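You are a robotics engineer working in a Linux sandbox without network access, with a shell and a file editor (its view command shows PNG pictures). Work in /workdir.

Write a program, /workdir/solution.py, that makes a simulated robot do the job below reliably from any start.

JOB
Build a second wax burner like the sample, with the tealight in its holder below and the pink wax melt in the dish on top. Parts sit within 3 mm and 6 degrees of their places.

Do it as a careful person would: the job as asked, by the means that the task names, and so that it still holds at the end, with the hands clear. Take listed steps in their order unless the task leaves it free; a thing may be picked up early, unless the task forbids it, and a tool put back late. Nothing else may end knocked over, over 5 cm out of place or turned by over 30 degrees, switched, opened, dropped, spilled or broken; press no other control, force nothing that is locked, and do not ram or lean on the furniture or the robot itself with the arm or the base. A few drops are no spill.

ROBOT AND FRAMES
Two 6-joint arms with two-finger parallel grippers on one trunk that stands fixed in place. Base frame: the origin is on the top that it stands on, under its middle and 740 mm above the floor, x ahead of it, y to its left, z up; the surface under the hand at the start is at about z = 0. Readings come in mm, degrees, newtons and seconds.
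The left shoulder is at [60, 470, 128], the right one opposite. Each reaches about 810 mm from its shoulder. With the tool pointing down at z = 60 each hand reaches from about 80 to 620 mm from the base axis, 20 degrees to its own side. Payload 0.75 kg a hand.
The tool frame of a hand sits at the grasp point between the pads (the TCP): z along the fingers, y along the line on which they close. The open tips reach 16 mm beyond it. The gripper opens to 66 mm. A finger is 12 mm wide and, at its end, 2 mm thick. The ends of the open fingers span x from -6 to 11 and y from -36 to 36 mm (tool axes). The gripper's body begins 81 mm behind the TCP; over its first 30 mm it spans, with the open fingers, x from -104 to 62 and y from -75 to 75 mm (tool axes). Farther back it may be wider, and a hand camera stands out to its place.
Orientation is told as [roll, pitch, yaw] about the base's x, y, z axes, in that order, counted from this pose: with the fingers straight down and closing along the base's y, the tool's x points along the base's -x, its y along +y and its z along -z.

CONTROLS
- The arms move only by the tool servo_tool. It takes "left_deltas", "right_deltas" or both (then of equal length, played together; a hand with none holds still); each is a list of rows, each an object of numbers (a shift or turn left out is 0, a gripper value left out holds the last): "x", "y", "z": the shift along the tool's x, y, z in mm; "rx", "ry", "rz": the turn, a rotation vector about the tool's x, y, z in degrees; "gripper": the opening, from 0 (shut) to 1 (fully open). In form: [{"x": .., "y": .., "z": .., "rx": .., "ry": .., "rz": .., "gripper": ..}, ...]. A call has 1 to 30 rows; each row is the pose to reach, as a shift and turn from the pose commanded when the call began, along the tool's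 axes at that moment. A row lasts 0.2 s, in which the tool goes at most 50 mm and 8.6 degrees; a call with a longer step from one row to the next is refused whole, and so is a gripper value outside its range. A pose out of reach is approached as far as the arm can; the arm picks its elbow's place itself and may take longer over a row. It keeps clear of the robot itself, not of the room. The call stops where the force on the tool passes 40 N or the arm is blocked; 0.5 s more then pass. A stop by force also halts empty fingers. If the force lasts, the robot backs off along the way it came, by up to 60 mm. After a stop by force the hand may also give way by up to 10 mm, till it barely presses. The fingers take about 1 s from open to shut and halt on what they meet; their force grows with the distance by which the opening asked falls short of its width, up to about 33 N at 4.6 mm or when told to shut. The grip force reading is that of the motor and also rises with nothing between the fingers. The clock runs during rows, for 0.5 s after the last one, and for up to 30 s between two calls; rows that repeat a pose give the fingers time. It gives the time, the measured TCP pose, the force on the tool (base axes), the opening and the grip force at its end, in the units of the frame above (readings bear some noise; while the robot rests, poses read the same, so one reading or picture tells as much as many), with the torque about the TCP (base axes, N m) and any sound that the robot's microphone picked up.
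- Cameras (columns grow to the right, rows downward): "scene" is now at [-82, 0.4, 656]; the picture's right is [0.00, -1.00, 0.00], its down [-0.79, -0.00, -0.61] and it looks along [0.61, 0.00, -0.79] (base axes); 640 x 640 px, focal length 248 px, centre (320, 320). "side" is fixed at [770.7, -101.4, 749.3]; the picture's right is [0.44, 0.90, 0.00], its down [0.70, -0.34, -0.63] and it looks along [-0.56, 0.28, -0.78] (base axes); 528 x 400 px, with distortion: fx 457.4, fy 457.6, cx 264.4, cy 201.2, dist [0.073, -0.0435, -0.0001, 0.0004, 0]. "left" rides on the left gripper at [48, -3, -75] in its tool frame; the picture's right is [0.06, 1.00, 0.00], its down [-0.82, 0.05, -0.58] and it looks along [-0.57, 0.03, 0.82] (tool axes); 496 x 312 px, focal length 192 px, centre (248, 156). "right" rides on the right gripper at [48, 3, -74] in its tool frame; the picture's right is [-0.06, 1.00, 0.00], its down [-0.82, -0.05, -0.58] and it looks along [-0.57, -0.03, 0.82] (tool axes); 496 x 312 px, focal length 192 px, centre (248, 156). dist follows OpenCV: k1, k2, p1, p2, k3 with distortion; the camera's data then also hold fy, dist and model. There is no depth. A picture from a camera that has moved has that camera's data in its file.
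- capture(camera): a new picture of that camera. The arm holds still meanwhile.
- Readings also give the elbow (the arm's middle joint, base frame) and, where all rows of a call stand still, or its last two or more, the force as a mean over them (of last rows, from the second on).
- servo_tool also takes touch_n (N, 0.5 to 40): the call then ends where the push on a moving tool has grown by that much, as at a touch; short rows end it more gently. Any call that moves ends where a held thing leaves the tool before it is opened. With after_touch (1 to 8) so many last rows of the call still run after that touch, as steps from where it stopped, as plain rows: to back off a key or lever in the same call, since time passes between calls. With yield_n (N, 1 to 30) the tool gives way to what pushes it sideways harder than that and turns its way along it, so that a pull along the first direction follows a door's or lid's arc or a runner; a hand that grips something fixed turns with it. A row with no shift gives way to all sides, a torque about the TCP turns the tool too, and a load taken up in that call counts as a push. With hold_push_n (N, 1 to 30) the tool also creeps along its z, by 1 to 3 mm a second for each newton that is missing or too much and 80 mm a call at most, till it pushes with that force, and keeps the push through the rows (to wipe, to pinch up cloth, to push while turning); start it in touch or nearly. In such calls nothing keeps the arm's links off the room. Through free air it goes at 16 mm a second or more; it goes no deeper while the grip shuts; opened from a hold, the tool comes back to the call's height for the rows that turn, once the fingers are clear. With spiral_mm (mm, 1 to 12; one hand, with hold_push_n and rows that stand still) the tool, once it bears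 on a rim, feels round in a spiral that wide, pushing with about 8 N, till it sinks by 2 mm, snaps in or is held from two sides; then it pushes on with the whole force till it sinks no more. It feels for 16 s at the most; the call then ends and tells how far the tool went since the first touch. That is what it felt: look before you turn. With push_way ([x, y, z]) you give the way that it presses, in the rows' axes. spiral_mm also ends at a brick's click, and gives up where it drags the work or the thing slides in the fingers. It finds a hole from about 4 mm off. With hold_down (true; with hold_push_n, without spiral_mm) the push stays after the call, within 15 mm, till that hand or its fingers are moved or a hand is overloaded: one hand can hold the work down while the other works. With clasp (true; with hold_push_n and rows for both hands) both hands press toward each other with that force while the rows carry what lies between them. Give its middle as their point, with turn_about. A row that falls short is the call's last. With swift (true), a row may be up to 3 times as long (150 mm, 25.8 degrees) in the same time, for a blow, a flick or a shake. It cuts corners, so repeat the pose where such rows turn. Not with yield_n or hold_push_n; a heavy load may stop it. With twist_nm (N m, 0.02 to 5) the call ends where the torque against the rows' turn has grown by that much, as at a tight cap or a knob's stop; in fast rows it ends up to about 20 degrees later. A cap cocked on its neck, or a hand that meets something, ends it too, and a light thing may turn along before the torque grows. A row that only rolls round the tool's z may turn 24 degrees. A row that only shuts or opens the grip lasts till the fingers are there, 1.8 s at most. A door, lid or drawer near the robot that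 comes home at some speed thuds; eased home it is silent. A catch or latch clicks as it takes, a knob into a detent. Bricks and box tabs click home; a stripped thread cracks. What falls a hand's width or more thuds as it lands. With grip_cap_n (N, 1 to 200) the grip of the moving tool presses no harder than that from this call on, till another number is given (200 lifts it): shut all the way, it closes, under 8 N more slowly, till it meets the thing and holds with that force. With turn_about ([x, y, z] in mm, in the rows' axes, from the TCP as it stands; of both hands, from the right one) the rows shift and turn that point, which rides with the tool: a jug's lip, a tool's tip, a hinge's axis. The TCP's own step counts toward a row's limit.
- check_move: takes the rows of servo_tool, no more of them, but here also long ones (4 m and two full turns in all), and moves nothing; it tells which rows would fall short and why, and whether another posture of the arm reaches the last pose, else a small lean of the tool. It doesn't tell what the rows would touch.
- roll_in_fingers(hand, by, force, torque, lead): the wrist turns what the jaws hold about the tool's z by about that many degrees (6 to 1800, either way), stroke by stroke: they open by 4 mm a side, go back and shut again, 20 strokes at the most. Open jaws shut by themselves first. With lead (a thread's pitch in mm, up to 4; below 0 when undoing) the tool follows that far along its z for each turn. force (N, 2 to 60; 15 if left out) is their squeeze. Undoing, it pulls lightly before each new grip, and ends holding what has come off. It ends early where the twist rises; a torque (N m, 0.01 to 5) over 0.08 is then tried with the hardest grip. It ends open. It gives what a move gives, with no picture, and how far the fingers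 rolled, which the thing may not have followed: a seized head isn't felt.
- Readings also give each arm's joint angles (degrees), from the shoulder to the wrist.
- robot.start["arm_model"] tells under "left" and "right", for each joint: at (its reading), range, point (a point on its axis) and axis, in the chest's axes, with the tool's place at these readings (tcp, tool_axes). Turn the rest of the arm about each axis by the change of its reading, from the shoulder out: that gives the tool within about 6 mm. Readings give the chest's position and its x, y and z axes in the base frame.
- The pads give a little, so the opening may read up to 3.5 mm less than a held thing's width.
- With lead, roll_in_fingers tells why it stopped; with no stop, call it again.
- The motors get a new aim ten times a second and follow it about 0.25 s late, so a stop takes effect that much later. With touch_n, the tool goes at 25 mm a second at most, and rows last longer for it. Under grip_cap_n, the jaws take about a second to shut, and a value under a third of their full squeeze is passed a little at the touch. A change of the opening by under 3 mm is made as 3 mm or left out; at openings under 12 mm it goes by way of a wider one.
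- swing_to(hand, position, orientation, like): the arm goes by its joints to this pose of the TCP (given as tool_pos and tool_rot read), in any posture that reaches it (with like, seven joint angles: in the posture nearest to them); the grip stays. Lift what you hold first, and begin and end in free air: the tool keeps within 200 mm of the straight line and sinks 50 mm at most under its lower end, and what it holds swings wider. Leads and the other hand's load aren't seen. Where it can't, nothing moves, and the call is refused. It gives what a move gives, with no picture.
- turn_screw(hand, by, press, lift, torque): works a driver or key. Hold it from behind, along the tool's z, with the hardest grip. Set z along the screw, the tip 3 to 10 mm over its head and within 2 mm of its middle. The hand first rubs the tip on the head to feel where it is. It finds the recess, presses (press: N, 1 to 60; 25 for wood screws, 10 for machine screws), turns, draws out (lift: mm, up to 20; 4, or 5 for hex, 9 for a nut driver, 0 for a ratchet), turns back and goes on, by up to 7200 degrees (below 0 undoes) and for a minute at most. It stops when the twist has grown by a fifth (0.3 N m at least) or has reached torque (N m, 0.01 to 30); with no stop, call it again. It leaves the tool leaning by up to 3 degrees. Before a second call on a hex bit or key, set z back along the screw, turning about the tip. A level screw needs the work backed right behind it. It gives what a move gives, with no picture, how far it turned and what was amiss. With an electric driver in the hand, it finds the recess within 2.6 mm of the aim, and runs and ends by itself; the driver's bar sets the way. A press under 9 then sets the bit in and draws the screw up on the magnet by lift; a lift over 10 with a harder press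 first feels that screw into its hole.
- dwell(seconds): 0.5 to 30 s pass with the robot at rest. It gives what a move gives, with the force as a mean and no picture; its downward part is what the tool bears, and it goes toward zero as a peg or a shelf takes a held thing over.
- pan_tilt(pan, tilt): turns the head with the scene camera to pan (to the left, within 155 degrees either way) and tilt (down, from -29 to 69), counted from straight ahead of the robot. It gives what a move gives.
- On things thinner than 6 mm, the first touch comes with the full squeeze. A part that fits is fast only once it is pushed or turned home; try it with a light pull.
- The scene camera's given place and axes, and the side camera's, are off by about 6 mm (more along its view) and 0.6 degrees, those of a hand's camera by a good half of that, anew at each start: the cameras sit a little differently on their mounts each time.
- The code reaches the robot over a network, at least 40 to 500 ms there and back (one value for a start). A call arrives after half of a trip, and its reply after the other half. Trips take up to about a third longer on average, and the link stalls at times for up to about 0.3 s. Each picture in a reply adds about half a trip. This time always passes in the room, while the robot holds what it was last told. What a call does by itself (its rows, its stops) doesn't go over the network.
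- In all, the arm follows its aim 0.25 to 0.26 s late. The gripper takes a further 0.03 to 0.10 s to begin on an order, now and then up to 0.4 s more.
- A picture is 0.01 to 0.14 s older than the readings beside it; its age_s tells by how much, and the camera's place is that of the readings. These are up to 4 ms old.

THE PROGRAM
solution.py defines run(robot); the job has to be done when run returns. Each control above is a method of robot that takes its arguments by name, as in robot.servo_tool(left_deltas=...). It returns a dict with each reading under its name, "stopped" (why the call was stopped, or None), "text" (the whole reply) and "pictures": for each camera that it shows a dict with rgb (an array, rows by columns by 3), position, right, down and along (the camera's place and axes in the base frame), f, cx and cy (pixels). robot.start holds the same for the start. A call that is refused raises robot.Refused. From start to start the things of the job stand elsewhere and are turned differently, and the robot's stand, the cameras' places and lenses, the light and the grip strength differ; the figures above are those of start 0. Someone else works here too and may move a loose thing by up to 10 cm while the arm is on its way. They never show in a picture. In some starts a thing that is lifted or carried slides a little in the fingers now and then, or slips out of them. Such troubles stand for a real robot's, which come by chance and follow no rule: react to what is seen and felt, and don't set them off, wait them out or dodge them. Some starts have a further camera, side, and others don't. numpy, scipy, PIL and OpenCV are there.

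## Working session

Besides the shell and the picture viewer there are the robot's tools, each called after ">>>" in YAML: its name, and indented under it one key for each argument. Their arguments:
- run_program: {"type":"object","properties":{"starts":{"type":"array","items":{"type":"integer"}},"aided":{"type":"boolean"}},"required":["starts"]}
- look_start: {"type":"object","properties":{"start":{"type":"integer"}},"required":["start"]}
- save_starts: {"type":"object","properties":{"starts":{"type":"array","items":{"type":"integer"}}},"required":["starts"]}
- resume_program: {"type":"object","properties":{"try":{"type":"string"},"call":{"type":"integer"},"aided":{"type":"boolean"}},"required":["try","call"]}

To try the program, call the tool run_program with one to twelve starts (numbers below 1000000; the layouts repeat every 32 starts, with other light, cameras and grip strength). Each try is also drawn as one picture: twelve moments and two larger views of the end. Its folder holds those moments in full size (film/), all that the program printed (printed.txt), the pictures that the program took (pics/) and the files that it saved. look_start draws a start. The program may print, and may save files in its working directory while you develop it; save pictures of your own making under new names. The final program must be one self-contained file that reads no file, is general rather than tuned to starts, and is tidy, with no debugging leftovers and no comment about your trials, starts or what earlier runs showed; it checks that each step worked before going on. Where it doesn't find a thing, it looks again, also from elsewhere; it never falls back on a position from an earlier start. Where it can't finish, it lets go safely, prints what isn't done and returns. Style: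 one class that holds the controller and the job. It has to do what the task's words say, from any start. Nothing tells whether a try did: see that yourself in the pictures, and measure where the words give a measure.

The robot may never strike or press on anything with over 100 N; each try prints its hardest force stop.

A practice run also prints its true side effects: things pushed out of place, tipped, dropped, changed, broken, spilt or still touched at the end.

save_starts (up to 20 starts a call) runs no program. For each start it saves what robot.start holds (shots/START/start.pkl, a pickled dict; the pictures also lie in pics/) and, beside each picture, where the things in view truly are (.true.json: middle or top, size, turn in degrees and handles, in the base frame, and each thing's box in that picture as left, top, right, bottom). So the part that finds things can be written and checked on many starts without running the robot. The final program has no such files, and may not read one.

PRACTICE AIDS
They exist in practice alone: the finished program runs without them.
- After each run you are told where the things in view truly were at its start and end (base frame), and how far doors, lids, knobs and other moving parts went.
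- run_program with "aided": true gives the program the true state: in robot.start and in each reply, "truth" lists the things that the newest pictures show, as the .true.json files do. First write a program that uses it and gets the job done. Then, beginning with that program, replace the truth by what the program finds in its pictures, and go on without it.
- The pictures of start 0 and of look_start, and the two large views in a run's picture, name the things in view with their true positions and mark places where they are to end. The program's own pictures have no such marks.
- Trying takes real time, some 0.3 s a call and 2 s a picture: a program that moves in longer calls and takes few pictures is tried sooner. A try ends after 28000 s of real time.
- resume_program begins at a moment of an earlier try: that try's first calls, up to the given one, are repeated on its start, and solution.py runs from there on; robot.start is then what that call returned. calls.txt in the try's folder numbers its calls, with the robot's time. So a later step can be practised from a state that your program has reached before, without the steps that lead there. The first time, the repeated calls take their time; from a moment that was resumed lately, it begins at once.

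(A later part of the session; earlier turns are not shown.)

```bash
cd /workdir; cat src/a_shapes.py src/b_vision.py
```

```text
"""Builds a wax burner like the sample on the kit board.

The head camera finds the board and the loose parts. The hand cameras fit the edges of
known shapes, which tells where the hand truly is, where each part lies and how it sits
in the fingers. Poses are 4 x 4 matrices in the board's frame (origin on the table under
its middle, x toward the sample, z up). Units are mm, degrees and newtons.
"""
from copy import copy
from itertools import chain as chained, product
from types import SimpleNamespace as Record

import cv2
import numpy as np
from scipy.spatial.transform import Rotation

UP = np.array([0.0, 0, 1])
DOWN = np.diag([-1.0, 1, -1, 1])
# From these tilts on, a part counts as toppled and as upside down.
TOPPLED, UPSIDE_DOWN = 50, 125


# ---------------------------------------------------------------- poses

def frame(shift=(0, 0, 0), turn=(0, 0, 0)):
    pose = np.eye(4)
    pose[:3, :3] = cv2.Rodrigues(np.radians(np.array(turn, float)))[0]
    pose[:3, 3] = shift
    return pose


def inverse(pose):
    return np.linalg.inv(pose)


def carry(pose, points):
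    return np.asarray(points) @ pose[:3, :3].T + pose[:3, 3]


def nudge(pose, step):
    """The pose shifted by step[:3] and turned about its own origin by step[3:]."""
    moved = frame(turn=step[3:]) @ pose
    moved[:3, 3] = pose[:3, 3] + step[:3]
    return moved


def raised(pose, height):
    return frame(UP * height) @ pose


def gap(start, end):
    """The step that nudges start onto end."""
    turn = Rotation.from_matrix(end[:3, :3] @ start[:3, :3].T).as_rotvec(degrees=True)
    return np.r_[end[:3, 3] - start[:3, 3], turn]


def length(vectors):
    return np.linalg.norm(vectors, axis=-1)


def unit(vectors):
    return vectors / np.maximum(length(vectors), 1e-9)[..., None]


def angle_between(a, b):
    return np.degrees(np.arccos(np.clip(unit(a) @ unit(b), -1, 1)))


def aligned(pose, axis):
    """The pose turned the shortest way so that its z lies along axis."""
    turn = unit(np.cross(pose[:3, 2], axis)) * angle_between(pose[:3, 2], axis)
    return nudge(pose, np.r_[0, 0, 0, turn])


def tipped(tilt, bearing):
    """A pose whose z is tilted toward a bearing while its y stays level."""
    return frame(turn=(0, 0, bearing)) @ frame(turn=(0, tilt, 0))


def tilt_of(pose):
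    return angle_between(pose[:3, 2], UP)


def spokes(count):
    angles = (np.arange(count) + 0.5) * 2 * np.pi / count
    return np.c_[np.cos(angles), np.sin(angles), np.zeros(count)]


def ramp(value, zero, one):
    return np.clip((value - zero) / (one - zero), 0, 1)


# ---------------------------------------------------------------- shapes

# A cue is a mix of red, green and blue that is higher on a surface than beside it.
# Any change of colour will do for a surface that mirrors.
MIRROR = (0, 0, 0)
TEAL, WOOD, GOLD = (-1, 0.5, 0.5), (1, -0.2, -0.2), (1, 0.7, -0.7)
WHITE, BRIGHT, DARK = (0.2, 0.5, 1), (1, 1, 1), (-1, -1, -1)


def edge_rows(points, along, outward, cue, facing=-1):
    """Edge samples: point, direction, way off the surface, cue, least turn to the eye."""
    rows = np.zeros((len(points), 13))
    rows[:, :3], rows[:, 3:6], rows[:, 6:9] = points, along, outward
    rows[:, 9:12], rows[:, 12] = unit(np.array(cue, float)), facing
    return rows


def hoop(radius, height, cue, count, outward=1, facing=-1, centre=(0, 0)):
    radial = spokes(count)
    points = radial * radius + [*centre, height]
    return edge_rows(points, np.cross(UP, radial), radial * outward, cue, facing)


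def scallop(radius, height, facing=-1):
    """A rim with twelve lobes."""
    radial, phase = spokes(72), spokes(6)[np.arange(72) % 6]
    along = unit(np.cross(UP, radial) + 0.37 * phase[:, 1:2] * radial)
    points = radial * radius * (1 - 0.031 * phase[:, :1]) + UP * height
    return edge_rows(points, along, np.cross(along, UP), MIRROR, facing)


def stroke(start, end, outward, cue, count):
    start, end = np.array(start, float), np.array(end, float)
    points = start + np.outer((np.arange(count) + 0.5) / count, end - start)
    return edge_rows(points, unit(end - start), outward, cue)


def rectangle(centre, half, cue, spacing):
    rows = []
    for side, (across, along) in product((-1, 1), (np.eye(3)[:2], np.eye(3)[1::-1])):
        middle, reach = centre + side * across * (across[:2] @ half), along * (along[:2] @ half)
        rows.append(stroke(middle - reach, middle + reach, side * across, cue,
                           int(2 * length(reach) / spacing)))
    return np.vstack(rows)


def shape(edges, tubes=(), flanks=(), below=(), swell=0.2, spin=0, tint=None, face=None,
          pitch=None):
    """Tubes (inner and outer radius, bottom, top) give the solid; flanks are cylinders
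    (radius, bottom, top, cue) whose outline shows. A sided shape, whose top and bottom differ,
    shows other edges from below. Swell is by how much its edges may seem to lie outside or
    inside, spin by how much it may be turned otherwise than thought. Tint is its colour between
    the two radii of face. Pitch is the turn after which it looks the same again (None: any)."""
    return Record(edges=edges, tubes=tubes, flanks=flanks, below=below, sided=bool(below),
                  radius=max((tube[1] for tube in tubes), default=0),
                  height=max((tube[3] for tube in tubes), default=0),
                  swell=swell, spin=spin, tint=tint, face=face, pitch=pitch)


def unlike_turns(form):
    """A few turns about its axis that cover all the ways in which a shape may look."""
    return [UP * form.pitch * step / 4 for step in range(4)] if form.pitch else [UP * 0]


def holes(radius, height):
    return [hoop(radius, height, BRIGHT, 14, -1, centre=hole) for hole in HOLES]


# The kit's design: the board, where it is laid out for each part, and the holes for the legs.
BOARD_HALF, BOARD_TOP = np.array([300.0, 105]), 9.0
BASE_AT, RING_AT, SAMPLE_AT = (0, 38, 9), (-142, 35, 18), (228, 40, 9)
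LEGS_AT = [(112, y, 14) for y in (-35, 15, 65)]
HOLES = [(42 * np.cos(a), 42 * np.sin(a)) for a in np.radians([90, 210, 330])]
HOLE_FLOOR = 6

# What is fixed on the board, as middle of the top and half sizes: the rack, the ring's
# three rails and the label.
FITTINGS = [((112, 15, 26.2), (13, 68)), ((-178.5, 5, 18), (3, 23)), ((-105.5, 5, 18), (3, 23)),
            ((-142, 73.3, 18), (16, 3)), ((-233, -92, 9), (56, 8))]

RIM = rectangle(UP * BOARD_TOP, BOARD_HALF, TEAL, 5)
BOARD = shape([RIM, *(rectangle(*fitting, WOOD, 4) for fitting in FITTINGS)], swell=0)
BASE = shape(
    [hoop(55.8, 18, WOOD, 100), hoop(25.7, 18, BRIGHT, 40, -1), *holes(4.85, 17.7)],
    [(0, 56, 0, 13), (24.6, 56, 13, 18)], swell=0.1, tint='wood', face=(8, 52), pitch=120)
RING = shape(
    [hoop(54.9, 9.6, MIRROR, 100), hoop(26.8, 8.7, MIRROR, 50, -1), *holes(5.7, 10)],
    [(26.3, 55, 0, 10)], tint='wood', face=(30, 52), pitch=120)
LEG = shape(
    [hoop(6.3, 12, MIRROR, 20, facing=0.1), hoop(6.5, 92, MIRROR, 20), hoop(3.1, 103, GOLD, 14)],
    [(0, 3.7, 0, 12), (0, 6.5, 12, 92), (0, 3.4, 92, 103)],
    [(6.3, 12, 92, MIRROR), (3.7, 93, 102, MIRROR)], tint='brass')
HOLDER = shape(
    [hoop(24, 16.9, MIRROR, 60), hoop(20.85, 17.7, MIRROR, 50, -1),
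     hoop(24, 0.6, MIRROR, 60, facing=0.08)],
    [(0, 24, 0, 4), (20.3, 24, 4, 17.8)], tint='gold', face=(0, 23),
    below=[hoop(23.8, 0.3, MIRROR, 60), hoop(24, 16.9, MIRROR, 60, facing=0.25)])
TEALIGHT = shape(
    [hoop(19.1, 15.9, WHITE, 60), hoop(19, 0, MIRROR, 40, facing=0.25)],
    [(0, 19, 0, 16)], [(19, 0, 16, MIRROR)], swell=0.35, tint='white', face=(0, 17),
    below=[hoop(18.8, 0, MIRROR, 60), hoop(19, 16, MIRROR, 40, facing=0.25)])
DISH = shape(
    [hoop(28.9, 25.9, WHITE, 70), hoop(25.6, 25.9, WHITE, 50, -1)],
    [(0, 25.5, 0, 4), (22, 25.5, 4, 10), (25, 29, 10, 26)], tint='white', face=(0, 28),
    below=[hoop(25.2, 0, MIRROR, 50), hoop(28.9, 10, MIRROR, 70),
           hoop(28.9, 25.9, WHITE, 70, facing=0.25)])
MELT = shape(
    [scallop(19.25, 18), scallop(16.75, 0, 0.2)],
    [(0, 16.6, 0, 12), (0, 19.2, 12, 18)], spin=9, tint='pink', face=(0, 17), pitch=30,
    below=[scallop(16.75, 0), scallop(19.25, 18, 0.2)])

# One finger's outline in the tool frame, y counted outward from its pad: the far and
# near corners of the tip, two points up the outer side, and one up the inner side.
FINGER = np.array([(-1.1, 0, 16.1), (8.7, 0.36, 17), (14.7, 14.7, -14), (15.5, 24, -24),
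                   (-32.6, 8.7, -70)])


def finger_outline(width, side):
    return (FINGER + [0, width / 2, 0]) * [1, side, 1]


def fingers(width):
    rows = []
    for side in (-1, 1):
        far, near, outer, _, inner = finger_outline(width, side)
        rows += [stroke(far, near, (0, -side, 1), DARK, 7)[1:-1],
                 stroke(near, outer, (1, 0, 1), DARK, 24)[2:],
                 stroke(far, inner, (0, -side, 0), DARK, 36)[2:25]]
    return shape(rows, swell=0)


def thing(name, form, pose, spread=None):
    """Something in the scene. Spread is the doubt about its pose (None: it is fixed).
    While it is held, its pose is counted from the tool. What is built in moves as one."""
    return Record(name=name, shape=form, pose=pose, spread=spread, held=False, built=False,
                  match=0.0, seen=0, swell=0.0)


def outline(form, eye):
    """A shape's edge samples as seen from eye, which is given in the shape's own frame."""
    rows = [*(form.below if form.sided and eye[2] < 0 else form.edges)]
    distance = max(length(eye[:2]), 1e-6)
    bearing = np.arctan2(eye[1], eye[0])
    for (radius, bottom, top, cue), side in product(form.flanks, (-1, 1)):
        if distance > 2 * radius:
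            angle = bearing + side * np.arccos(radius / distance)
            outward = np.array([np.cos(angle), np.sin(angle), 0])
            rows.append(stroke(outward * radius + UP * bottom, outward * radius + UP * top,
                               outward, cue, int((top - bottom) / 3)))
    return np.vstack(rows)


def hidden(form, pose, points, eye, margin):
    """Which of the points the shape, grown by margin, hides from eye."""
    start, eye = carry(inverse(pose), points), carry(inverse(pose), eye)
    way = unit(eye - start)
    far = length(eye - start)
    climb = np.where(np.abs(way[:, 2]) < 1e-6, 1e-6, way[:, 2])
    nearest = -(start[:, :2] * way[:, :2]).sum(1) / np.maximum((way[:, :2] ** 2).sum(1), 1e-9)
    covered = np.zeros(len(points), bool)
    for inner, outer, bottom, top in form.tubes:
        ends = np.sort((np.array([[bottom], [top]]) - start[:, 2]) / climb, 0)
        enter, leave = np.maximum(ends[0], 3.0), np.minimum(ends[1], far)
        spots = np.stack([enter, leave, np.clip(nearest, enter, leave)])
        radii = length(start[:, :2] + spots[..., None] * way[:, :2])
        covered |= (enter < leave) & (radii[2] < outer + margin) & (radii.max(0) > inner - margin)
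    return covered


def board_edge(point):
    """How far a point lies outside the board (below 0: inside), and the way outward."""
    beyond = np.abs(point[:2]) - BOARD_HALF
    way = np.maximum(beyond, 0) if beyond.max() > 0 else np.eye(2)[beyond.argmax()]
    return beyond @ unit(way), np.r_[unit(way) * np.sign(point[:2]), 0]


def middle_of(form, pose):
    return carry(pose, UP * form.height / 2)


def flipped(form, pose):
    """The pose in which a shape fills the same space with its ends swapped."""
    return pose @ frame(UP * form.height, (0, 180, 0))


def rested(form, pose):
    """The pose of a loose part that stands flat, lies on its side, or leans from the board
    down to the table."""
    if tilt_of(pose) > UPSIDE_DOWN:
        return flipped(form, rested(form, flipped(form, pose)))
    tilt, ground = tilt_of(pose), ground_under(middle_of(form, pose))
    if tilt < 7:
        return raised(aligned(pose, UP), ground - pose[2, 3])
    if abs(tilt - 90) < 3:
        return raised(aligned(pose, pose[:3, 2] * [1, 1, 0]), ground + form.radius - pose[2, 3])
    return raised(pose, form.tubes[0][1] * np.sin(np.radians(tilt)) - pose[2, 3])


def misfit(form, pose):
    """By how much a part at rest in this pose would miss the board's edge or cut into it."""
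    if tilt_of(pose) > UPSIDE_DOWN:
        return misfit(form, flipped(form, pose))
    beyond, foot = board_edge(pose[:3, 3])[0], form.tubes[0][1]
    if tilt_of(pose) > 7:
        return abs(pose[2, 3] + beyond * np.tan(np.radians(tilt_of(pose))) - BOARD_TOP)
    return max(beyond if pose[2, 3] > BOARD_TOP / 2 else foot - beyond, 0)


def clearance(form, pose, cloud):
    """Least distance from a shape to a cloud of points and to the ground."""
    points = carry(inverse(pose), cloud)
    radial, height, least = length(points[:, :2]), points[:, 2], 99
    for inner, outer, bottom, top in form.tubes:
        sides = [radial - outer, (inner or -99) - radial, bottom - height, height - top]
        rims = carry(pose, np.vstack([spokes(18) * outer + UP * end for end in (bottom, top)]))
        least = min(least, np.max(sides, 0).min(initial=99), height_over_ground(rims))
    return least


def unrest(form, pose, cloud):
    """By how much a part in this pose cuts into things, hovers, or is free to topple."""
    middle, hinge = frame(middle_of(form, pose)), unit(np.cross(UP, pose[:3, 2]))
    rocked = [middle @ frame(turn=hinge * side) @ inverse(middle) @ pose for side in (-6, 6)]
    return (max(-clearance(form, pose, cloud) - 2, 0)
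            + max(*(clearance(form, pose, cloud) - 1 for pose in rocked), 0))


def come_to_rest(form, turn, eye, point, cloud):
    """The pose, turned so, with its middle as far along the ray through point as it can be
    while it sinks from above without cutting into anything."""
    way = (point - eye) / (eye[2] - point[2])
    cloud = cloud[length(np.cross(cloud - eye, unit(way))) < form.radius + form.height / 2 + 10]
    sunk = max(eye[2] - 190, 45)
    while True:
        pose = frame(eye + way * sunk) @ turn @ frame(-UP * form.height / 2)
        room = clearance(form, pose, cloud)
        if room < 0.4:
            return pose
        sunk += room / length(way)


def ground_under(points, margin=0):
    return BOARD_TOP * (np.abs(points[..., :2]) < BOARD_HALF + margin).all(-1)


def height_over_ground(points, margin=0):
    return (points[:, 2] - ground_under(points, margin)).min()


# ---------------------------------------------------------------- pictures

def camera_pose(picture):
    pose = frame(picture['position'])
    axes = np.array([picture['right'], picture['down'], picture['along']]).T
    pose[:3, :3] = Rotation.from_matrix(axes).as_matrix()
    return pose


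def make_view(picture, tool, mount, doubt, width=None, cast=None):
    """A picture with the pose of what carries the camera and the covariance of that pose.
    For a hand's camera, width is the opening, and the fingers are masked."""
    rgb = np.array(picture['rgb'], np.float32)
    view = Record(rgb=rgb, f=picture['f'], centre=np.array([picture['cx'], picture['cy']]) - 0.5,
                  tool=tool, mount=mount, doubt=doubt, width=width, cast=cast, tints=None,
< truncated lines 356-444 >
...ep &= (rows[:, 6:9] * unit(eye - rows[:, :3])).sum(1) > rows[:, 12]
    rows, owners = rows[keep], owners[keep]
    for index, body in enumerate([*bodies, *screens]):
        margin = np.where(owners == index, -0.4, 1.2)
        keep = ~hidden(body.shape, pose_in(view, body), rows[:, :3], eye, margin)
        rows, owners = rows[keep], owners[keep]
    return rows, owners


def edge_motion(view, bodies, rows, owners):
    """Pixels and normals of edge samples, and how far each moves along its normal as
    the camera is nudged (first six columns) and the bodies are nudged and swell (seven each)."""
    points = rows[:, :3]
    pixels, local = project(view, points)
    along = unit(project(view, points + 0.1 * rows[:, 3:6])[0] - pixels)
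    normals = along[:, ::-1] * [1, -1]
    outward = ((project(view, points + 0.1 * rows[:, 6:9])[0] - pixels) * normals).sum(1) / 0.1
    normals *= np.sign(outward)[:, None]
    pull = np.c_[normals, -(normals * local[:, :2]).sum(1) / local[:, 2]] * view.f / local[:, 2:]
    pull = pull @ (view.tool @ view.mount)[:3, :3].T
    motion = np.zeros((len(rows), 6 + 7 * len(bodies)))
    for index, body in enumerate(bodies):
        own = owners == index
        twist = np.radians(np.cross(points[own] - pose_in(view, body)[:3, 3], pull[own]))
        axes = view.tool[:3, :3] if body.held else np.eye(3)
        motion[own, 7 * index + 6:7 * index + 13] = np.c_[pull[own] @ axes, twist @ axes,
                                                          np.abs(outward[own])]
        if not body.held:
            twist = np.radians(np.cross(points[own] - view.tool[:3, 3], pull[own]))
            motion[own, :6] = -np.c_[pull[own], twist]
    return pixels, normals, motion


def edge_candidates(view, pixels, normals, cues, reach):
    """Offsets and strengths of the steps in colour across each edge sample."""
    offsets = np.arange(-reach - 1.25, reach + 1.3, 0.5)
    lines = pixels[:, None] + normals[:, None] * offsets[:, None]
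    colours = sample(view.rgb, lines, method=cv2.INTER_CUBIC)
    steps = colours[:, :-3] - colours[:, 3:]
    slope = np.where(cues.any(1)[:, None], (steps * cues[:, None]).sum(2), length(steps) - 4)
    before, peak, after = slope[:, :-2], slope[:, 1:-1], slope[:, 2:]
    between = 0.25 * (before - after) / np.minimum(before - 2 * peak + after, -1e-3)
    strength = np.maximum(peak - 4, 0) / (np.abs(peak) + 20) * (peak >= before) * (peak > after)
    masked = sample(view.masked, lines, 1, cv2.INTER_NEAREST)[:, 2:-3]
    strength *= (masked == 0) | (masked == masked[:, masked.shape[1] // 2, None])
    return offsets[2:-3] + 0.25 + np.clip(between, -0.25, 0.25), strength


def joint_doubt(view, bodies, sway):
    """The covariance of all that is fitted. Sway is the doubt about x, y and turn
    that the built-in bodies share."""
    spreads = np.zeros((len(bodies), 7))
    for own, body in zip(spreads, bodies):
        own[5:] = (0, 0.1) if body.held else (body.shape.spin, body.shape.swell)
        own[:6] += 0 if body.spread is None else body.spread
    doubt = np.diag(np.r_[np.zeros(6), spreads.ravel()] ** 2 + 1e-6)
    doubt[:6, :6] += view.doubt
    shared = np.zeros((len(doubt), 3))
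    built = [index for index, body in enumerate(bodies) if body.built]
    for index in built:
        x, y = np.radians((bodies[index].pose - bodies[built[0]].pose)[:2, 3])
        shared[7 * index + np.array([6, 7, 11])] = [[1, 0, -y], [0, 1, x], [0, 0, 1]]
    return doubt + (shared * sway) @ (shared * sway).T


def fit(view, bodies, screens=(), breadth=0.8, sway=(1, 1, 0.7)):
    """Moves copies of the view and the bodies, within their doubt, till the bodies' edges
    lie on the picture's. Each body gets the count of its visible samples (seen) and the
    share of them that met an edge (match). What is held keeps the swell that it had."""
    start, starts = view.tool, [body.pose for body in bodies]
    view, bodies = copy(view), [copy(body) for body in bodies]
    prior = joint_doubt(view, bodies, sway)
    stiffness = np.linalg.inv(prior)
    state, information = np.zeros(len(prior)), stiffness
    swells = np.array([body.swell * body.held for body in bodies])
    for stage in breadth * np.array([1, 0.4, 0.16, 0.06, 0.02]):
        rows, owners = visible_edges(view, bodies, screens)
        met = np.zeros(len(rows), bool)
        if not len(rows):
            break
        rows[:, :3] += rows[:, 6:9] * (swells + state[12::7])[owners, None]
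        pixels, normals, motion = edge_motion(view, bodies, rows, owners)
        blur = np.minimum(stage * np.sqrt(((motion @ prior) * motion).sum(1)), 14)
        offsets, strength = edge_candidates(view, pixels, normals, rows[:, 9:12],
                                            np.ceil(2.5 * blur.max() + 2))
        step = np.zeros(len(state))
        for share in (1, 0.8, 0.63, 0.5):
            variance = (share * blur) ** 2 + 0.7
            apart = offsets - (motion @ step)[:, None]
            votes = strength * np.exp(-apart ** 2 / (2 * variance[:, None]))
            total = votes.sum(1) + 1e-9
            weighted = motion.T * total / (total + 0.08) / variance
            information = weighted @ motion + stiffness
            step = np.linalg.solve(
                information, weighted @ ((votes * offsets).sum(1) / total) - stiffness @ state)
        met = (strength * (np.abs(apart) < 1.1)).max(1) > 0.1
        state += step
        view.tool = nudge(start, state[:6])
        for body, pose, own in zip(bodies, starts, state[6:].reshape(-1, 7)):
            body.pose = nudge(pose, own[:6])
            body.swell = body.swell if body.held else own[6]
    view.doubt = np.linalg.inv(information)[:6, :6]
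    view.hits, view.samples = met.sum(), len(met)
    for index, body in enumerate(bodies):
        body.seen = (owners == index).sum()
        body.match = met[owners == index].sum() / max(body.seen, 1)
    return view, bodies


def best_fit(view, bodies, screens):
    """The best of several fits that begin at different places and search more or less widely."""
    best = fit(view, bodies, screens)
    still = np.zeros(6)
    tries = [(still, 0.3, 1, 0), (still, 2.5, 1, 0), (still, 0.8, 5, 0)]
    tries += [(1.2 * side * step, 0.5, 1, 0) for step in np.linalg.cholesky(view.doubt).T
              for side in (-1, 1) if length(step[:3]) + 3 * length(step[3:]) > 2]
    if any(body.shape.spin and body.seen for body in best[1]):
        tries += [(still, 0.5, 1, spin) for spin in (1.1, -1.1)]
    for step, breadth, sway, spin in tries:
        start, spun = copy(view), [copy(body) for body in bodies]
        start.tool = nudge(view.tool, step)
        for body in spun:
            body.pose = body.pose @ frame(turn=UP * spin * body.shape.spin)
        other = fit(start, spun, screens, breadth, sway)
        if other[0].hits > 1.015 * best[0].hits + 3:
            best = other
    return best


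def mount_error(picture, mount, width):
    """How far a hand's camera sits from its given place, by the outline of the fingers."""
    view = make_view(picture, mount, np.eye(4), np.diag(np.square([3.5, 3, 4.5, 0.3, 0.3, 0.3])))
    view.rgb = np.maximum(view.rgb, 50)
    return gap(mount, best_fit(view, [thing('fingers', fingers(width), np.eye(4))], [])[0].tool)


def ground_grid(corner, size, cell, height):
    x, y = np.meshgrid(*(c + np.arange(0, s, cell) for c, s in zip(corner, size)), indexing='ij')
    return np.stack([x, y, np.full_like(x, height)], -1)


def board_guesses(view):
    """Poses of the board that would explain the large teal patches of a view."""
    cell = 3.0
    grid = ground_grid((-300, -800), (1200, 1600), cell, BOARD_TOP)
    teal = (sample(tints(view)['teal'], project(view, grid)[0]) > 0.5) & in_sight(view, grid)
    teal = cv2.morphologyEx(teal.astype(np.uint8), cv2.MORPH_OPEN, np.ones((3, 3)))
    count, labels = cv2.connectedComponents(cv2.dilate(teal, np.ones((9, 9))))
    for label in range(1, count):
        points = grid[(labels == label) & (teal > 0)][:, :2].astype(np.float32)
        if len(points) * cell ** 2 > 20000:
            centre, size, yaw = cv2.minAreaRect(points)
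            yaw += 90 * (size[1] > size[0])
            spare = (2 * BOARD_HALF[0] - max(size)) / 2
            for flip, shift in product((0, 180), (0, spare, -spare) if abs(spare) > 10 else (0,)):
                yield frame((*centre, 0), (0, 0, yaw + flip)) @ frame((shift, 0, 0))


def blobs(view, form, count):
    """Points where a patch of the shape's colour and size shows, the likeliest first.
    The holder may glare and show little colour, so for it a round outline counts as well."""
    cell = 2.0
    grid = ground_grid((-560, -360), (1060, 720), cell, form.height + BOARD_TOP / 2)
    shown = in_sight(view, grid).astype(np.float32)
    colour = sample(tints(view)[form.tint], project(view, grid)[0]) * shown
    span = np.arange(-(form.radius + 12) // cell, (form.radius + 12) // cell + 1) * cell
    span -= span.mean()
    radius = np.hypot(span[:, None], span)

    def mean_over(inner, outer):
        kernel = ((radius >= inner) & (radius <= outer)).astype(np.float32)
        area = np.maximum(cv2.filter2D(shown, -1, kernel), 0.7 * kernel.sum())
        return cv2.filter2D(colour, -1, kernel) / area

    response = (mean_over(*form.face) + mean_over(0.75 * form.radius, form.radius)
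                - 1.2 * mean_over(form.radius + 4, form.radius + 11))
    if form is HOLDER:
        colours = cv2.GaussianBlur(sample(view.rgb, project(view, grid)[0]), (0, 0), 0.7)
        down, across = np.gradient(colours, axis=(0, 1))
        slant = shown * ((across + 1j * down) ** 2).sum(2) / ((across ** 2 + down ** 2).sum(2) + 60)
        rim = np.exp(2j * np.arctan2(span[:, None], span)) * (abs(radius - form.radius + 1) < cell)
        rim /= np.abs(rim).sum()
        roundness = cv2.filter2D(slant.real, -1, rim.real) + cv2.filter2D(slant.imag, -1, rim.imag)
        response += np.maximum(roundness - 0.2, 0)
    for _ in range(count):
        best = np.unravel_index(response.argmax(), response.shape)
        if response[best] < 0.25:
            return
        yield grid[best]
        response[length(grid - grid[best]) < form.radius] = 0


def rods(view, known):
    """Middles and turns of a leg that would explain the brass which known bodies do not:
    for each of the largest patches, standing, and the likeliest for several tilts."""
    eye, brass = eye_of(view), tints(view)['brass'] * (view.masked == 0)
    rows, columns = np.nonzero(brass > 0.25)
    rays = np.c_[(np.c_[columns, rows] - view.centre) / view.f, np.ones(len(rows))]
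    rays = rays @ (view.tool @ view.mount)[:3, :3].T
    feet = eye + rays * eye[2] / np.maximum(-rays[:, 2:], 0.05)
    far = length(feet - eye)
    free = (np.abs(feet[:, :2]) < BOARD_HALF + [160, 320]).all(1) & (far < 2 * eye[2])
    for body in known:
        if body.shape.tint in ('brass', 'gold'):
            free &= ~hidden(body.shape, pose_in(view, body), feet, eye, 0.012 * eye[2])
    brass[rows[~free], columns[~free]] = 0
    labels = cv2.connectedComponents((brass > 0.25).astype(np.uint8))[1][rows, columns]
    sizes = np.bincount(labels, free, 1)
    for label in np.argsort(-sizes)[:min((sizes > 12).sum(), 4)]:
        patch = np.flatnonzero(labels == label)
        top = feet[patch[far[patch] >= np.quantile(far[patch], 0.85)]].mean(0)
        top = eye + (top - eye) * (1 - (BOARD_TOP + LEG.height) / eye[2])
        yield top - UP * LEG.height / 2, frame()
        for tilt in (45, 65, 78, 90, 102, 115, 135):
            turns = np.array([tipped(tilt, bearing) for bearing in range(0, 180, 5)])
            height = 20 + 50 * abs(turns[0, 2, 2])
            middles = eye + (feet[patch[::len(patch) // 300 + 1]] - eye) * (1 - height / eye[2])
            marks = turns[:, None, :3, 2] * np.arange(-63, 64, 6)[:, None]
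            pixels = project(view, middles[:, None, None] + marks)[0]
            response = sample(brass, pixels) @ np.r_[-1, -1, np.ones(18), -1, -1]
            spot, turn = np.unravel_index(response.argmax(), response.shape)
            if response[spot, turn] > 6:
                for shift in (0, 8, -8) if tilt == 90 else (0,):
                    yield middles[spot] + shift * turns[turn, :3, 2], turns[turn]


def near_end(view, body):
    """The height of that end of a body which is turned to the camera."""
    return body.shape.height * (carry(inverse(pose_in(view, body)), eye_of(view))[2] > 0)


def colour_share(view, body, screens):
    """How much of a body's near end, or of a leg's shaft, has the body's colour where in sight.
    Metal mirrors other things, so less will do for it. A level holder may glare white."""
    form, pose = body.shape, pose_in(view, body)
    if form is LEG:
        marks = np.outer(np.arange(14, 92, 2), UP)
    else:
        radii = np.linspace(*form.face, 5)[1:]
        marks = np.vstack([spokes(16) * radius + UP * near_end(view, body) for radius in radii])
    points = carry(pose, marks)
    shown = in_sight(view, points)
    for screen in screens:
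        shown &= ~hidden(screen.shape, pose_in(view, screen), points, eye_of(view), 1)
    colour = sample(tints(view)[form.tint], project(view, points)[0])
    share = (colour * shown).sum() / max(shown.sum(), 20)
    least = 0.4 * (form is HOLDER and abs(pose[2, 2]) > 0.87)
    return np.clip(share * {'brass': 2, 'gold': 3}.get(form.tint, 1), least, 1)


def wrong_end(view, body):
    return 0


def silhouette_share(view, body, screens):
    """How well a small body's silhouette and the patch of its colour cover each other."""
    eye, middle = eye_of(view), middle_of(body.shape, body.pose)
    sheet = ground_grid((-35, -35), (70, 70), 2.0, 0.0).reshape(-1, 3)
    sheet = carry(aligned(frame(middle), eye - middle), sheet)
    shown = in_sight(view, sheet)
    colour = shown & (sample(tints(view)[body.shape.tint], project(view, sheet)[0]) > 0.25)
    for screen in screens:
        shown &= ~hidden(screen.shape, screen.pose, sheet, eye, 0)
    covered = hidden(body.shape, body.pose, 2 * sheet - eye, eye, 0)
    return ramp((colour & covered).sum() / ((colour | covered & shown).sum() + 1), 0.5, 0.9)


def slide_of(view, leg):
    """How far a held leg has slid toward its foot, judged by where its brass ends."""
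    slides = np.arange(60.0, -1, -1)
    axis = carry(pose_in(view, leg), np.outer(LEG.height + 2 - slides, UP))
    points = axis[:, None] + np.outer((-2, 0, 2), view.tool[:3, 1])
    brass = sample(tints(view)['brass'], project(view, points)[0]).mean(1)
    return slides[np.cumsum(np.where(in_sight(view, axis), brass, 1) - 0.3).argmax()]


def bare(view, spot, radius):
    """Whether a view shows nothing but table and board round a spot."""
    points = spot + np.vstack([spokes(24) * r for r in np.linspace(5, radius, 8)])
    ground = np.maximum(tints(view)['table'], tints(view)['teal'])
    return sample(ground, project(view, points)[0]).mean() > 0.85
```

```bash
cd /workdir; sed -n 1,110p src/b_vision.py; cat src/c_arm.py
```

```text
# ---------------------------------------------------------------- pictures

def camera_pose(picture):
    pose = frame(picture['position'])
    axes = np.array([picture['right'], picture['down'], picture['along']]).T
    pose[:3, :3] = Rotation.from_matrix(axes).as_matrix()
    return pose


def make_view(picture, tool, mount, doubt, width=None, cast=None):
    """A picture with the pose of what carries the camera and the covariance of that pose.
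    For a hand's camera, width is the opening, and the fingers are masked."""
    rgb = np.array(picture['rgb'], np.float32)
    view = Record(rgb=rgb, f=picture['f'], centre=np.array([picture['cx'], picture['cy']]) - 0.5,
                  tool=tool, mount=mount, doubt=doubt, width=width, cast=cast, tints=None,
                  masked=np.ones(rgb.shape[:2], np.uint8))
    view.masked[3:-3, 3:-3] = 0
    for side in (-1, 1) if width is not None else ():
        corners = finger_outline(width, side)
        corners = np.vstack([corners[:4], corners[3:] + [0, 120 * side, 0], corners[4:]])
        polygon = [project(view, carry(tool, corners))[0].round().astype(np.int32)]
        cv2.fillPoly(view.masked, polygon, 2)
        cv2.polylines(view.masked, polygon, True, 2, 5)
    return view


def eye_of(view):
    return (view.tool @ view.mount)[:3, 3]


def pose_in(view, body):
    return view.tool @ body.pose if body.held else body.pose


def project(view, points):
    """Pixels of the points, and the points in the camera's frame."""
    local = carry(inverse(view.tool @ view.mount), points)
    return local[..., :2] / np.maximum(local[..., 2:], 5) * view.f + view.centre, local


def sample(image, pixels, outside=0, method=cv2.INTER_LINEAR):
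    grid = np.clip(pixels, -99, 9999).astype(np.float32).reshape(len(pixels), -1, 2)
    values = cv2.remap(image, grid, None, method, borderValue=outside)
    return values.reshape(pixels.shape[:-1] + image.shape[2:])


def in_sight(view, points):
    """Whether the points lie in the picture and not behind a finger."""
    pixels, local = project(view, points)
    masked = sample(view.masked, pixels, 1, cv2.INTER_NEAREST)
    clear = masked == 0
    if view.width is not None:
        held = carry(inverse(view.tool), points)
        clear |= (masked == 2) & (np.abs(held[..., 1]) < view.width / 2 + 2) & (held[..., 2] < 10)
    return clear & (local[..., 2] > 20)


def hues(view, cast=(0, 0)):
    """How much more red and blue than green each pixel has, and how light it is."""
    smooth = cv2.GaussianBlur(view.rgb, (0, 0), 0.6)
    red, green, blue = np.log(smooth + 10).transpose(2, 0, 1)
    return red - green - cast[0], blue - green - cast[1], smooth.max(2)


def colour_cast(view):
    """How far a camera shifts red and blue, judged by the table's hue."""
    red, blue, light = hues(view)
    table = (np.abs(red - 0.17) < 0.13) & (np.abs(blue + 0.33) < 0.2) & (light > 130)
    if table.sum() < 2000:
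        return 0, 0
    return np.median(red[table]) - 0.17, np.median(blue[table]) + 0.3


def tints(view):
    """For each colour, how well each pixel fits it."""
    if view.tints is None:
        red, blue, light = hues(view, view.cast or colour_cast(view))
        brass = ramp(blue, -0.52, -0.75) * ramp(red + 0.45 * blue, 0.15, 0.05) * ramp(light, 35, 60)
        view.tints = {
            'table': ramp(np.abs(red - 0.17), 0.16, 0.1) * ramp(np.abs(blue + 0.3), 0.2, 0.12),
            'teal': ramp(red, -0.1, -0.22) * ramp(light, 30, 60),
            'pink': ramp(red, 0.12, 0.25) * ramp(blue, -0.03, 0.08) * ramp(light, 60, 110),
            'gold': ramp(blue, -0.36, -0.55) * ramp(red, 0.5, 0.4) * ramp(light, 70, 110),
            'brass': cv2.morphologyEx(brass, cv2.MORPH_CLOSE, np.ones((7, 7))),
            'wood': ramp(red, 0.2, 0.29) * ramp(blue, 0.05, -0.03) * ramp(blue, -0.6, -0.45),
            'white': (ramp(blue, -0.25, -0.15) * ramp(red, -0.17, -0.08) * ramp(red, 0.24, 0.16)
                      * ramp(light, 70, 110))}
    return view.tints


def visible_edges(view, bodies, screens):
    """The bodies' edge samples that neither they nor the screens hide, and whose each is."""
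    eye = eye_of(view)
    rows, owners = [], []
    for index, body in enumerate(bodies):
        pose = pose_in(view, body)
        own = outline(body.shape, carry(inverse(pose), eye))
        own[:, :9] = (own[:, :9].reshape(-1, 3) @ pose[:3, :3].T).reshape(-1, 9)
        own[:, :3] += pose[:3, 3]
        rows.append(own)
        owners += [index] * len(own)
    rows, owners = np.vstack(rows), np.array(owners)
    keep = in_sight(view, rows[:, :3])
    keep &= (rows[:, 6:9] * unit(eye - rows[:, :3])).sum(1) > rows[:, 12]
    rows, owners = rows[keep], owners[keep]
    for index, body in enumerate([*bodies, *screens]):
        margin = np.where(owners == index, -0.4, 1.2)
        keep = ~hidden(body.shape, pose_in(view, body), rows[:, :3], eye, margin)
        rows, owners = rows[keep], owners[keep]
    return rows, owners
# ---------------------------------------------------------------- arms

JOINTS = [0, 1, 3, 4, 5, 6]
OPEN = 66.0
PAD = np.array([3.5, 0, 12])
EASY_POSTURE = (20, 90, 0, 70, 0)
JOINT_SLACK = np.array([0.33, 0.55, 0.4, 0.15, 0.15, 0.33])
SCATTER = np.array([0.07, 0.12, 0.22, 0.1, 0.2, 0.1])
# An arm's readings are off by a turn of each joint, a shift and turn of the room, a shift
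# that rides with the tool, and a little play, which changes as the arm moves.
PLAY = np.array([0.7, 0.7, 0.7, 0.17, 0.17, 0.17])
ERROR_SPREAD = np.r_[0.8, 0.2, 0.35, 3.2, 1.9, 2.2, 10, 10, 2.5, 0.2, 0.2, 0.7, 2, 2, 3.5, PLAY]


def make_arm(name, start):
    model = start['arm_model'][name]
    root, home = frame(start['chest position']), frame(model['tcp'])
    root[:3, :3] = Rotation.from_matrix(np.transpose(start['chest axes'])).as_matrix()
    home[:3, :3] = Rotation.from_matrix(np.transpose(model['tool_axes'])).as_matrix()
    zero, axes, pivots, limits = (np.array(model[key], float)[JOINTS]
                                  for key in ('at', 'axis', 'point', 'range'))
    limits += [2, -2]
    limits[2, 0] = 16
    return Record(name=name, root=root, home=home, zero=zero, axes=unit(axes), pivots=pivots,
                  limits=limits, joints=zero, order=zero, width=OPEN,
                  slack=np.c_[np.zeros(6), JOINT_SLACK],
                  slack_doubt=np.array([np.diag([0.5, 0.3 * s]) ** 2 for s in JOINT_SLACK]),
                  error=0 * ERROR_SPREAD, error_doubt=np.diag(ERROR_SPREAD ** 2), seen_at=zero,
                  mount=None, cast=None, calibrated=False, load=None, parked=False)


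def chain(arm, joints):
    """The tool's pose as the motors would read it, and its Jacobian."""
    pose, axes, pivots = arm.root, np.zeros((6, 3)), np.zeros((6, 3))
    for index, (axis, pivot) in enumerate(zip(arm.axes, arm.pivots)):
        axes[index], pivots[index] = pose[:3, :3] @ axis, carry(pose, pivot)
        link = frame(turn=axis * (joints[index] - arm.zero[index]))
        link[:3, 3] = pivot - link[:3, :3] @ pivot
        pose = pose @ link
    pose = pose @ arm.home
    return pose, np.c_[np.radians(np.cross(axes, pose[:3, 3] - pivots)), axes].T


def error_map(pose, jacobian):
    room = np.eye(6)
    room[:3, 3:] = np.radians(np.cross(pose[:3, 3], np.eye(3)))
    return np.hstack([jacobian, room, np.vstack([pose[:3, :3], np.zeros((3, 3))]), np.eye(6)])


def tool_at(arm, joints=None):
    """Where the tool truly is, by all that the pictures have told."""
    pose, jacobian = chain(arm, arm.joints if joints is None else joints)
    return nudge(pose, error_map(pose, jacobian) @ arm.error)


def shoulder_of(arm):
    return carry(arm.root, arm.pivots[1])


def shoulder_to_wrist(arm, tool):
    return carry(tool @ inverse(arm.home), arm.pivots[4]) - shoulder_of(arm)


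def within_reach(arm, tool):
    longest = length(arm.pivots[[2, 4]] - arm.pivots[[1, 2]]).sum()
    return length(shoulder_to_wrist(arm, tool)) < longest + 25


def solve(arm, target, seed=None, as_read=False):
    """The joint angles that bring the tool to target, or None."""
    if not within_reach(arm, target):
        return None
    if seed is None:
        out = shoulder_to_wrist(arm, target) @ arm.root[:3, :3]
        seed = np.r_[np.degrees(np.arctan2(out[1], out[0])) * arm.axes[0, 2], EASY_POSTURE]
        pose = chain(arm, seed)[0]
        roll = gap(pose, aligned(target, pose[:3, 2]))[3:] @ pose[:3, 2]
        seed[5] = roll * np.sign(arm.axes[5] @ arm.home[:3, 2])
    joints = np.array(seed)
    for _ in range(16):
        pose, jacobian = chain(arm, joints)
        miss = gap(pose if as_read else nudge(pose, error_map(pose, jacobian) @ arm.error), target)
        if np.abs(miss).max() < 0.01:
            return joints
        step = np.linalg.lstsq(jacobian, miss, rcond=1e-4)[0]
        joints = joints + step * min(1, 25 / np.abs(step).max())
        if not as_read:
            joints = np.clip(joints, *arm.limits.T)
    return None


def strain(arm, joints):
    """A cost that grows toward a stretched elbow and a wrist that is straight, or bent or
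    rolled far. The arm cannot be led through a straight wrist."""
    if (joints is None or joints[2] < 30 or not 8 < joints[4] < arm.limits[4, 1] - 4
            or abs(joints[5]) > 160):
        return np.inf
    return (0.7 * max(55 - joints[2], 0) + max(joints[4] - 112, 0) + 0.5 * max(30 - joints[4], 0)
            + 0.08 * abs(joints[5]) + 0.1 * abs(joints[3]))


def backed(tool, distance):
    return tool @ frame((0, 0, -distance))


def hand_clearance(tool, width, cloud):
    """Least distance from the hand to a cloud of points."""
    x, y, z = carry(inverse(tool), cloud[length(cloud - carry(tool, (0, 0, -90))) < 190]).T
    y, up = np.abs(y), 16 - z
    out = y - width / 2
    solids = [(-up, -out, 0.89 * (out - 2.5 - 0.5 * up), x - 10 - 0.2 * up,
               0.93 * (-4 - 0.38 * up - x), out - 42),
              (45 - up, -out, out - 42, x - 22, -30 - x),
              (97 - up, up - 140, np.abs(x) - 33, y - 76),
              (97 - up, up - 165, x, -105 - x, y - 26),
              (79 - up, up - 135, 30 - x, x - 64, y - 17),
              (97 - up, np.hypot(x, y) - 52)]
    return min(np.max(sides, 0).min(initial=99) for sides in solids)


def hand_corners(tool, width):
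    half = width / 2 + 2
    corners = [(-2, half, 16), (9, half, 17), (22, half + 40, -29), (-30, half + 40, -29),
               (70, 20, -58), (38, 82, -76), (-38, 82, -76), (-111, 30, -76)]
    return carry(tool, np.vstack([corners, np.multiply(corners, [1, -1, 1])]))


def skin(tubes, spacing=6):
    """Points on the walls and tops of tubes."""
    points = [np.zeros((0, 3))]
    for inner, outer, bottom, top in tubes:
        hoops = [(outer, z) for z in np.arange(top, bottom, -spacing)]
        hoops += [(radius, top) for radius in np.arange(inner, outer, 1.5 * spacing)]
        points += [spokes(int(6.3 * r / spacing) + 1) * r + UP * z for r, z in hoops]
    return np.vstack(points)


def slab(centre, half):
    low, high = np.subtract(centre[:2], half), np.add(centre[:2], half)
    return np.array([(*spot, centre[2]) for spot in product(
        *(np.linspace(a, b, int((b - a) / 6) + 2) for a, b in zip(low, high)))])


SIGN = ((228, -42, 29), (45, 10))
FURNITURE = np.vstack([RIM[:, :3], *(slab(*block) for block in (*FITTINGS[:4], SIGN))])
HEAD_POST = skin([(0, 50, 0, 45), (0, 24, 45, 420)], 10)
ARM_FOOT = skin([(0, 115, 0, 25), (0, 65, 25, 170)], 10)
```

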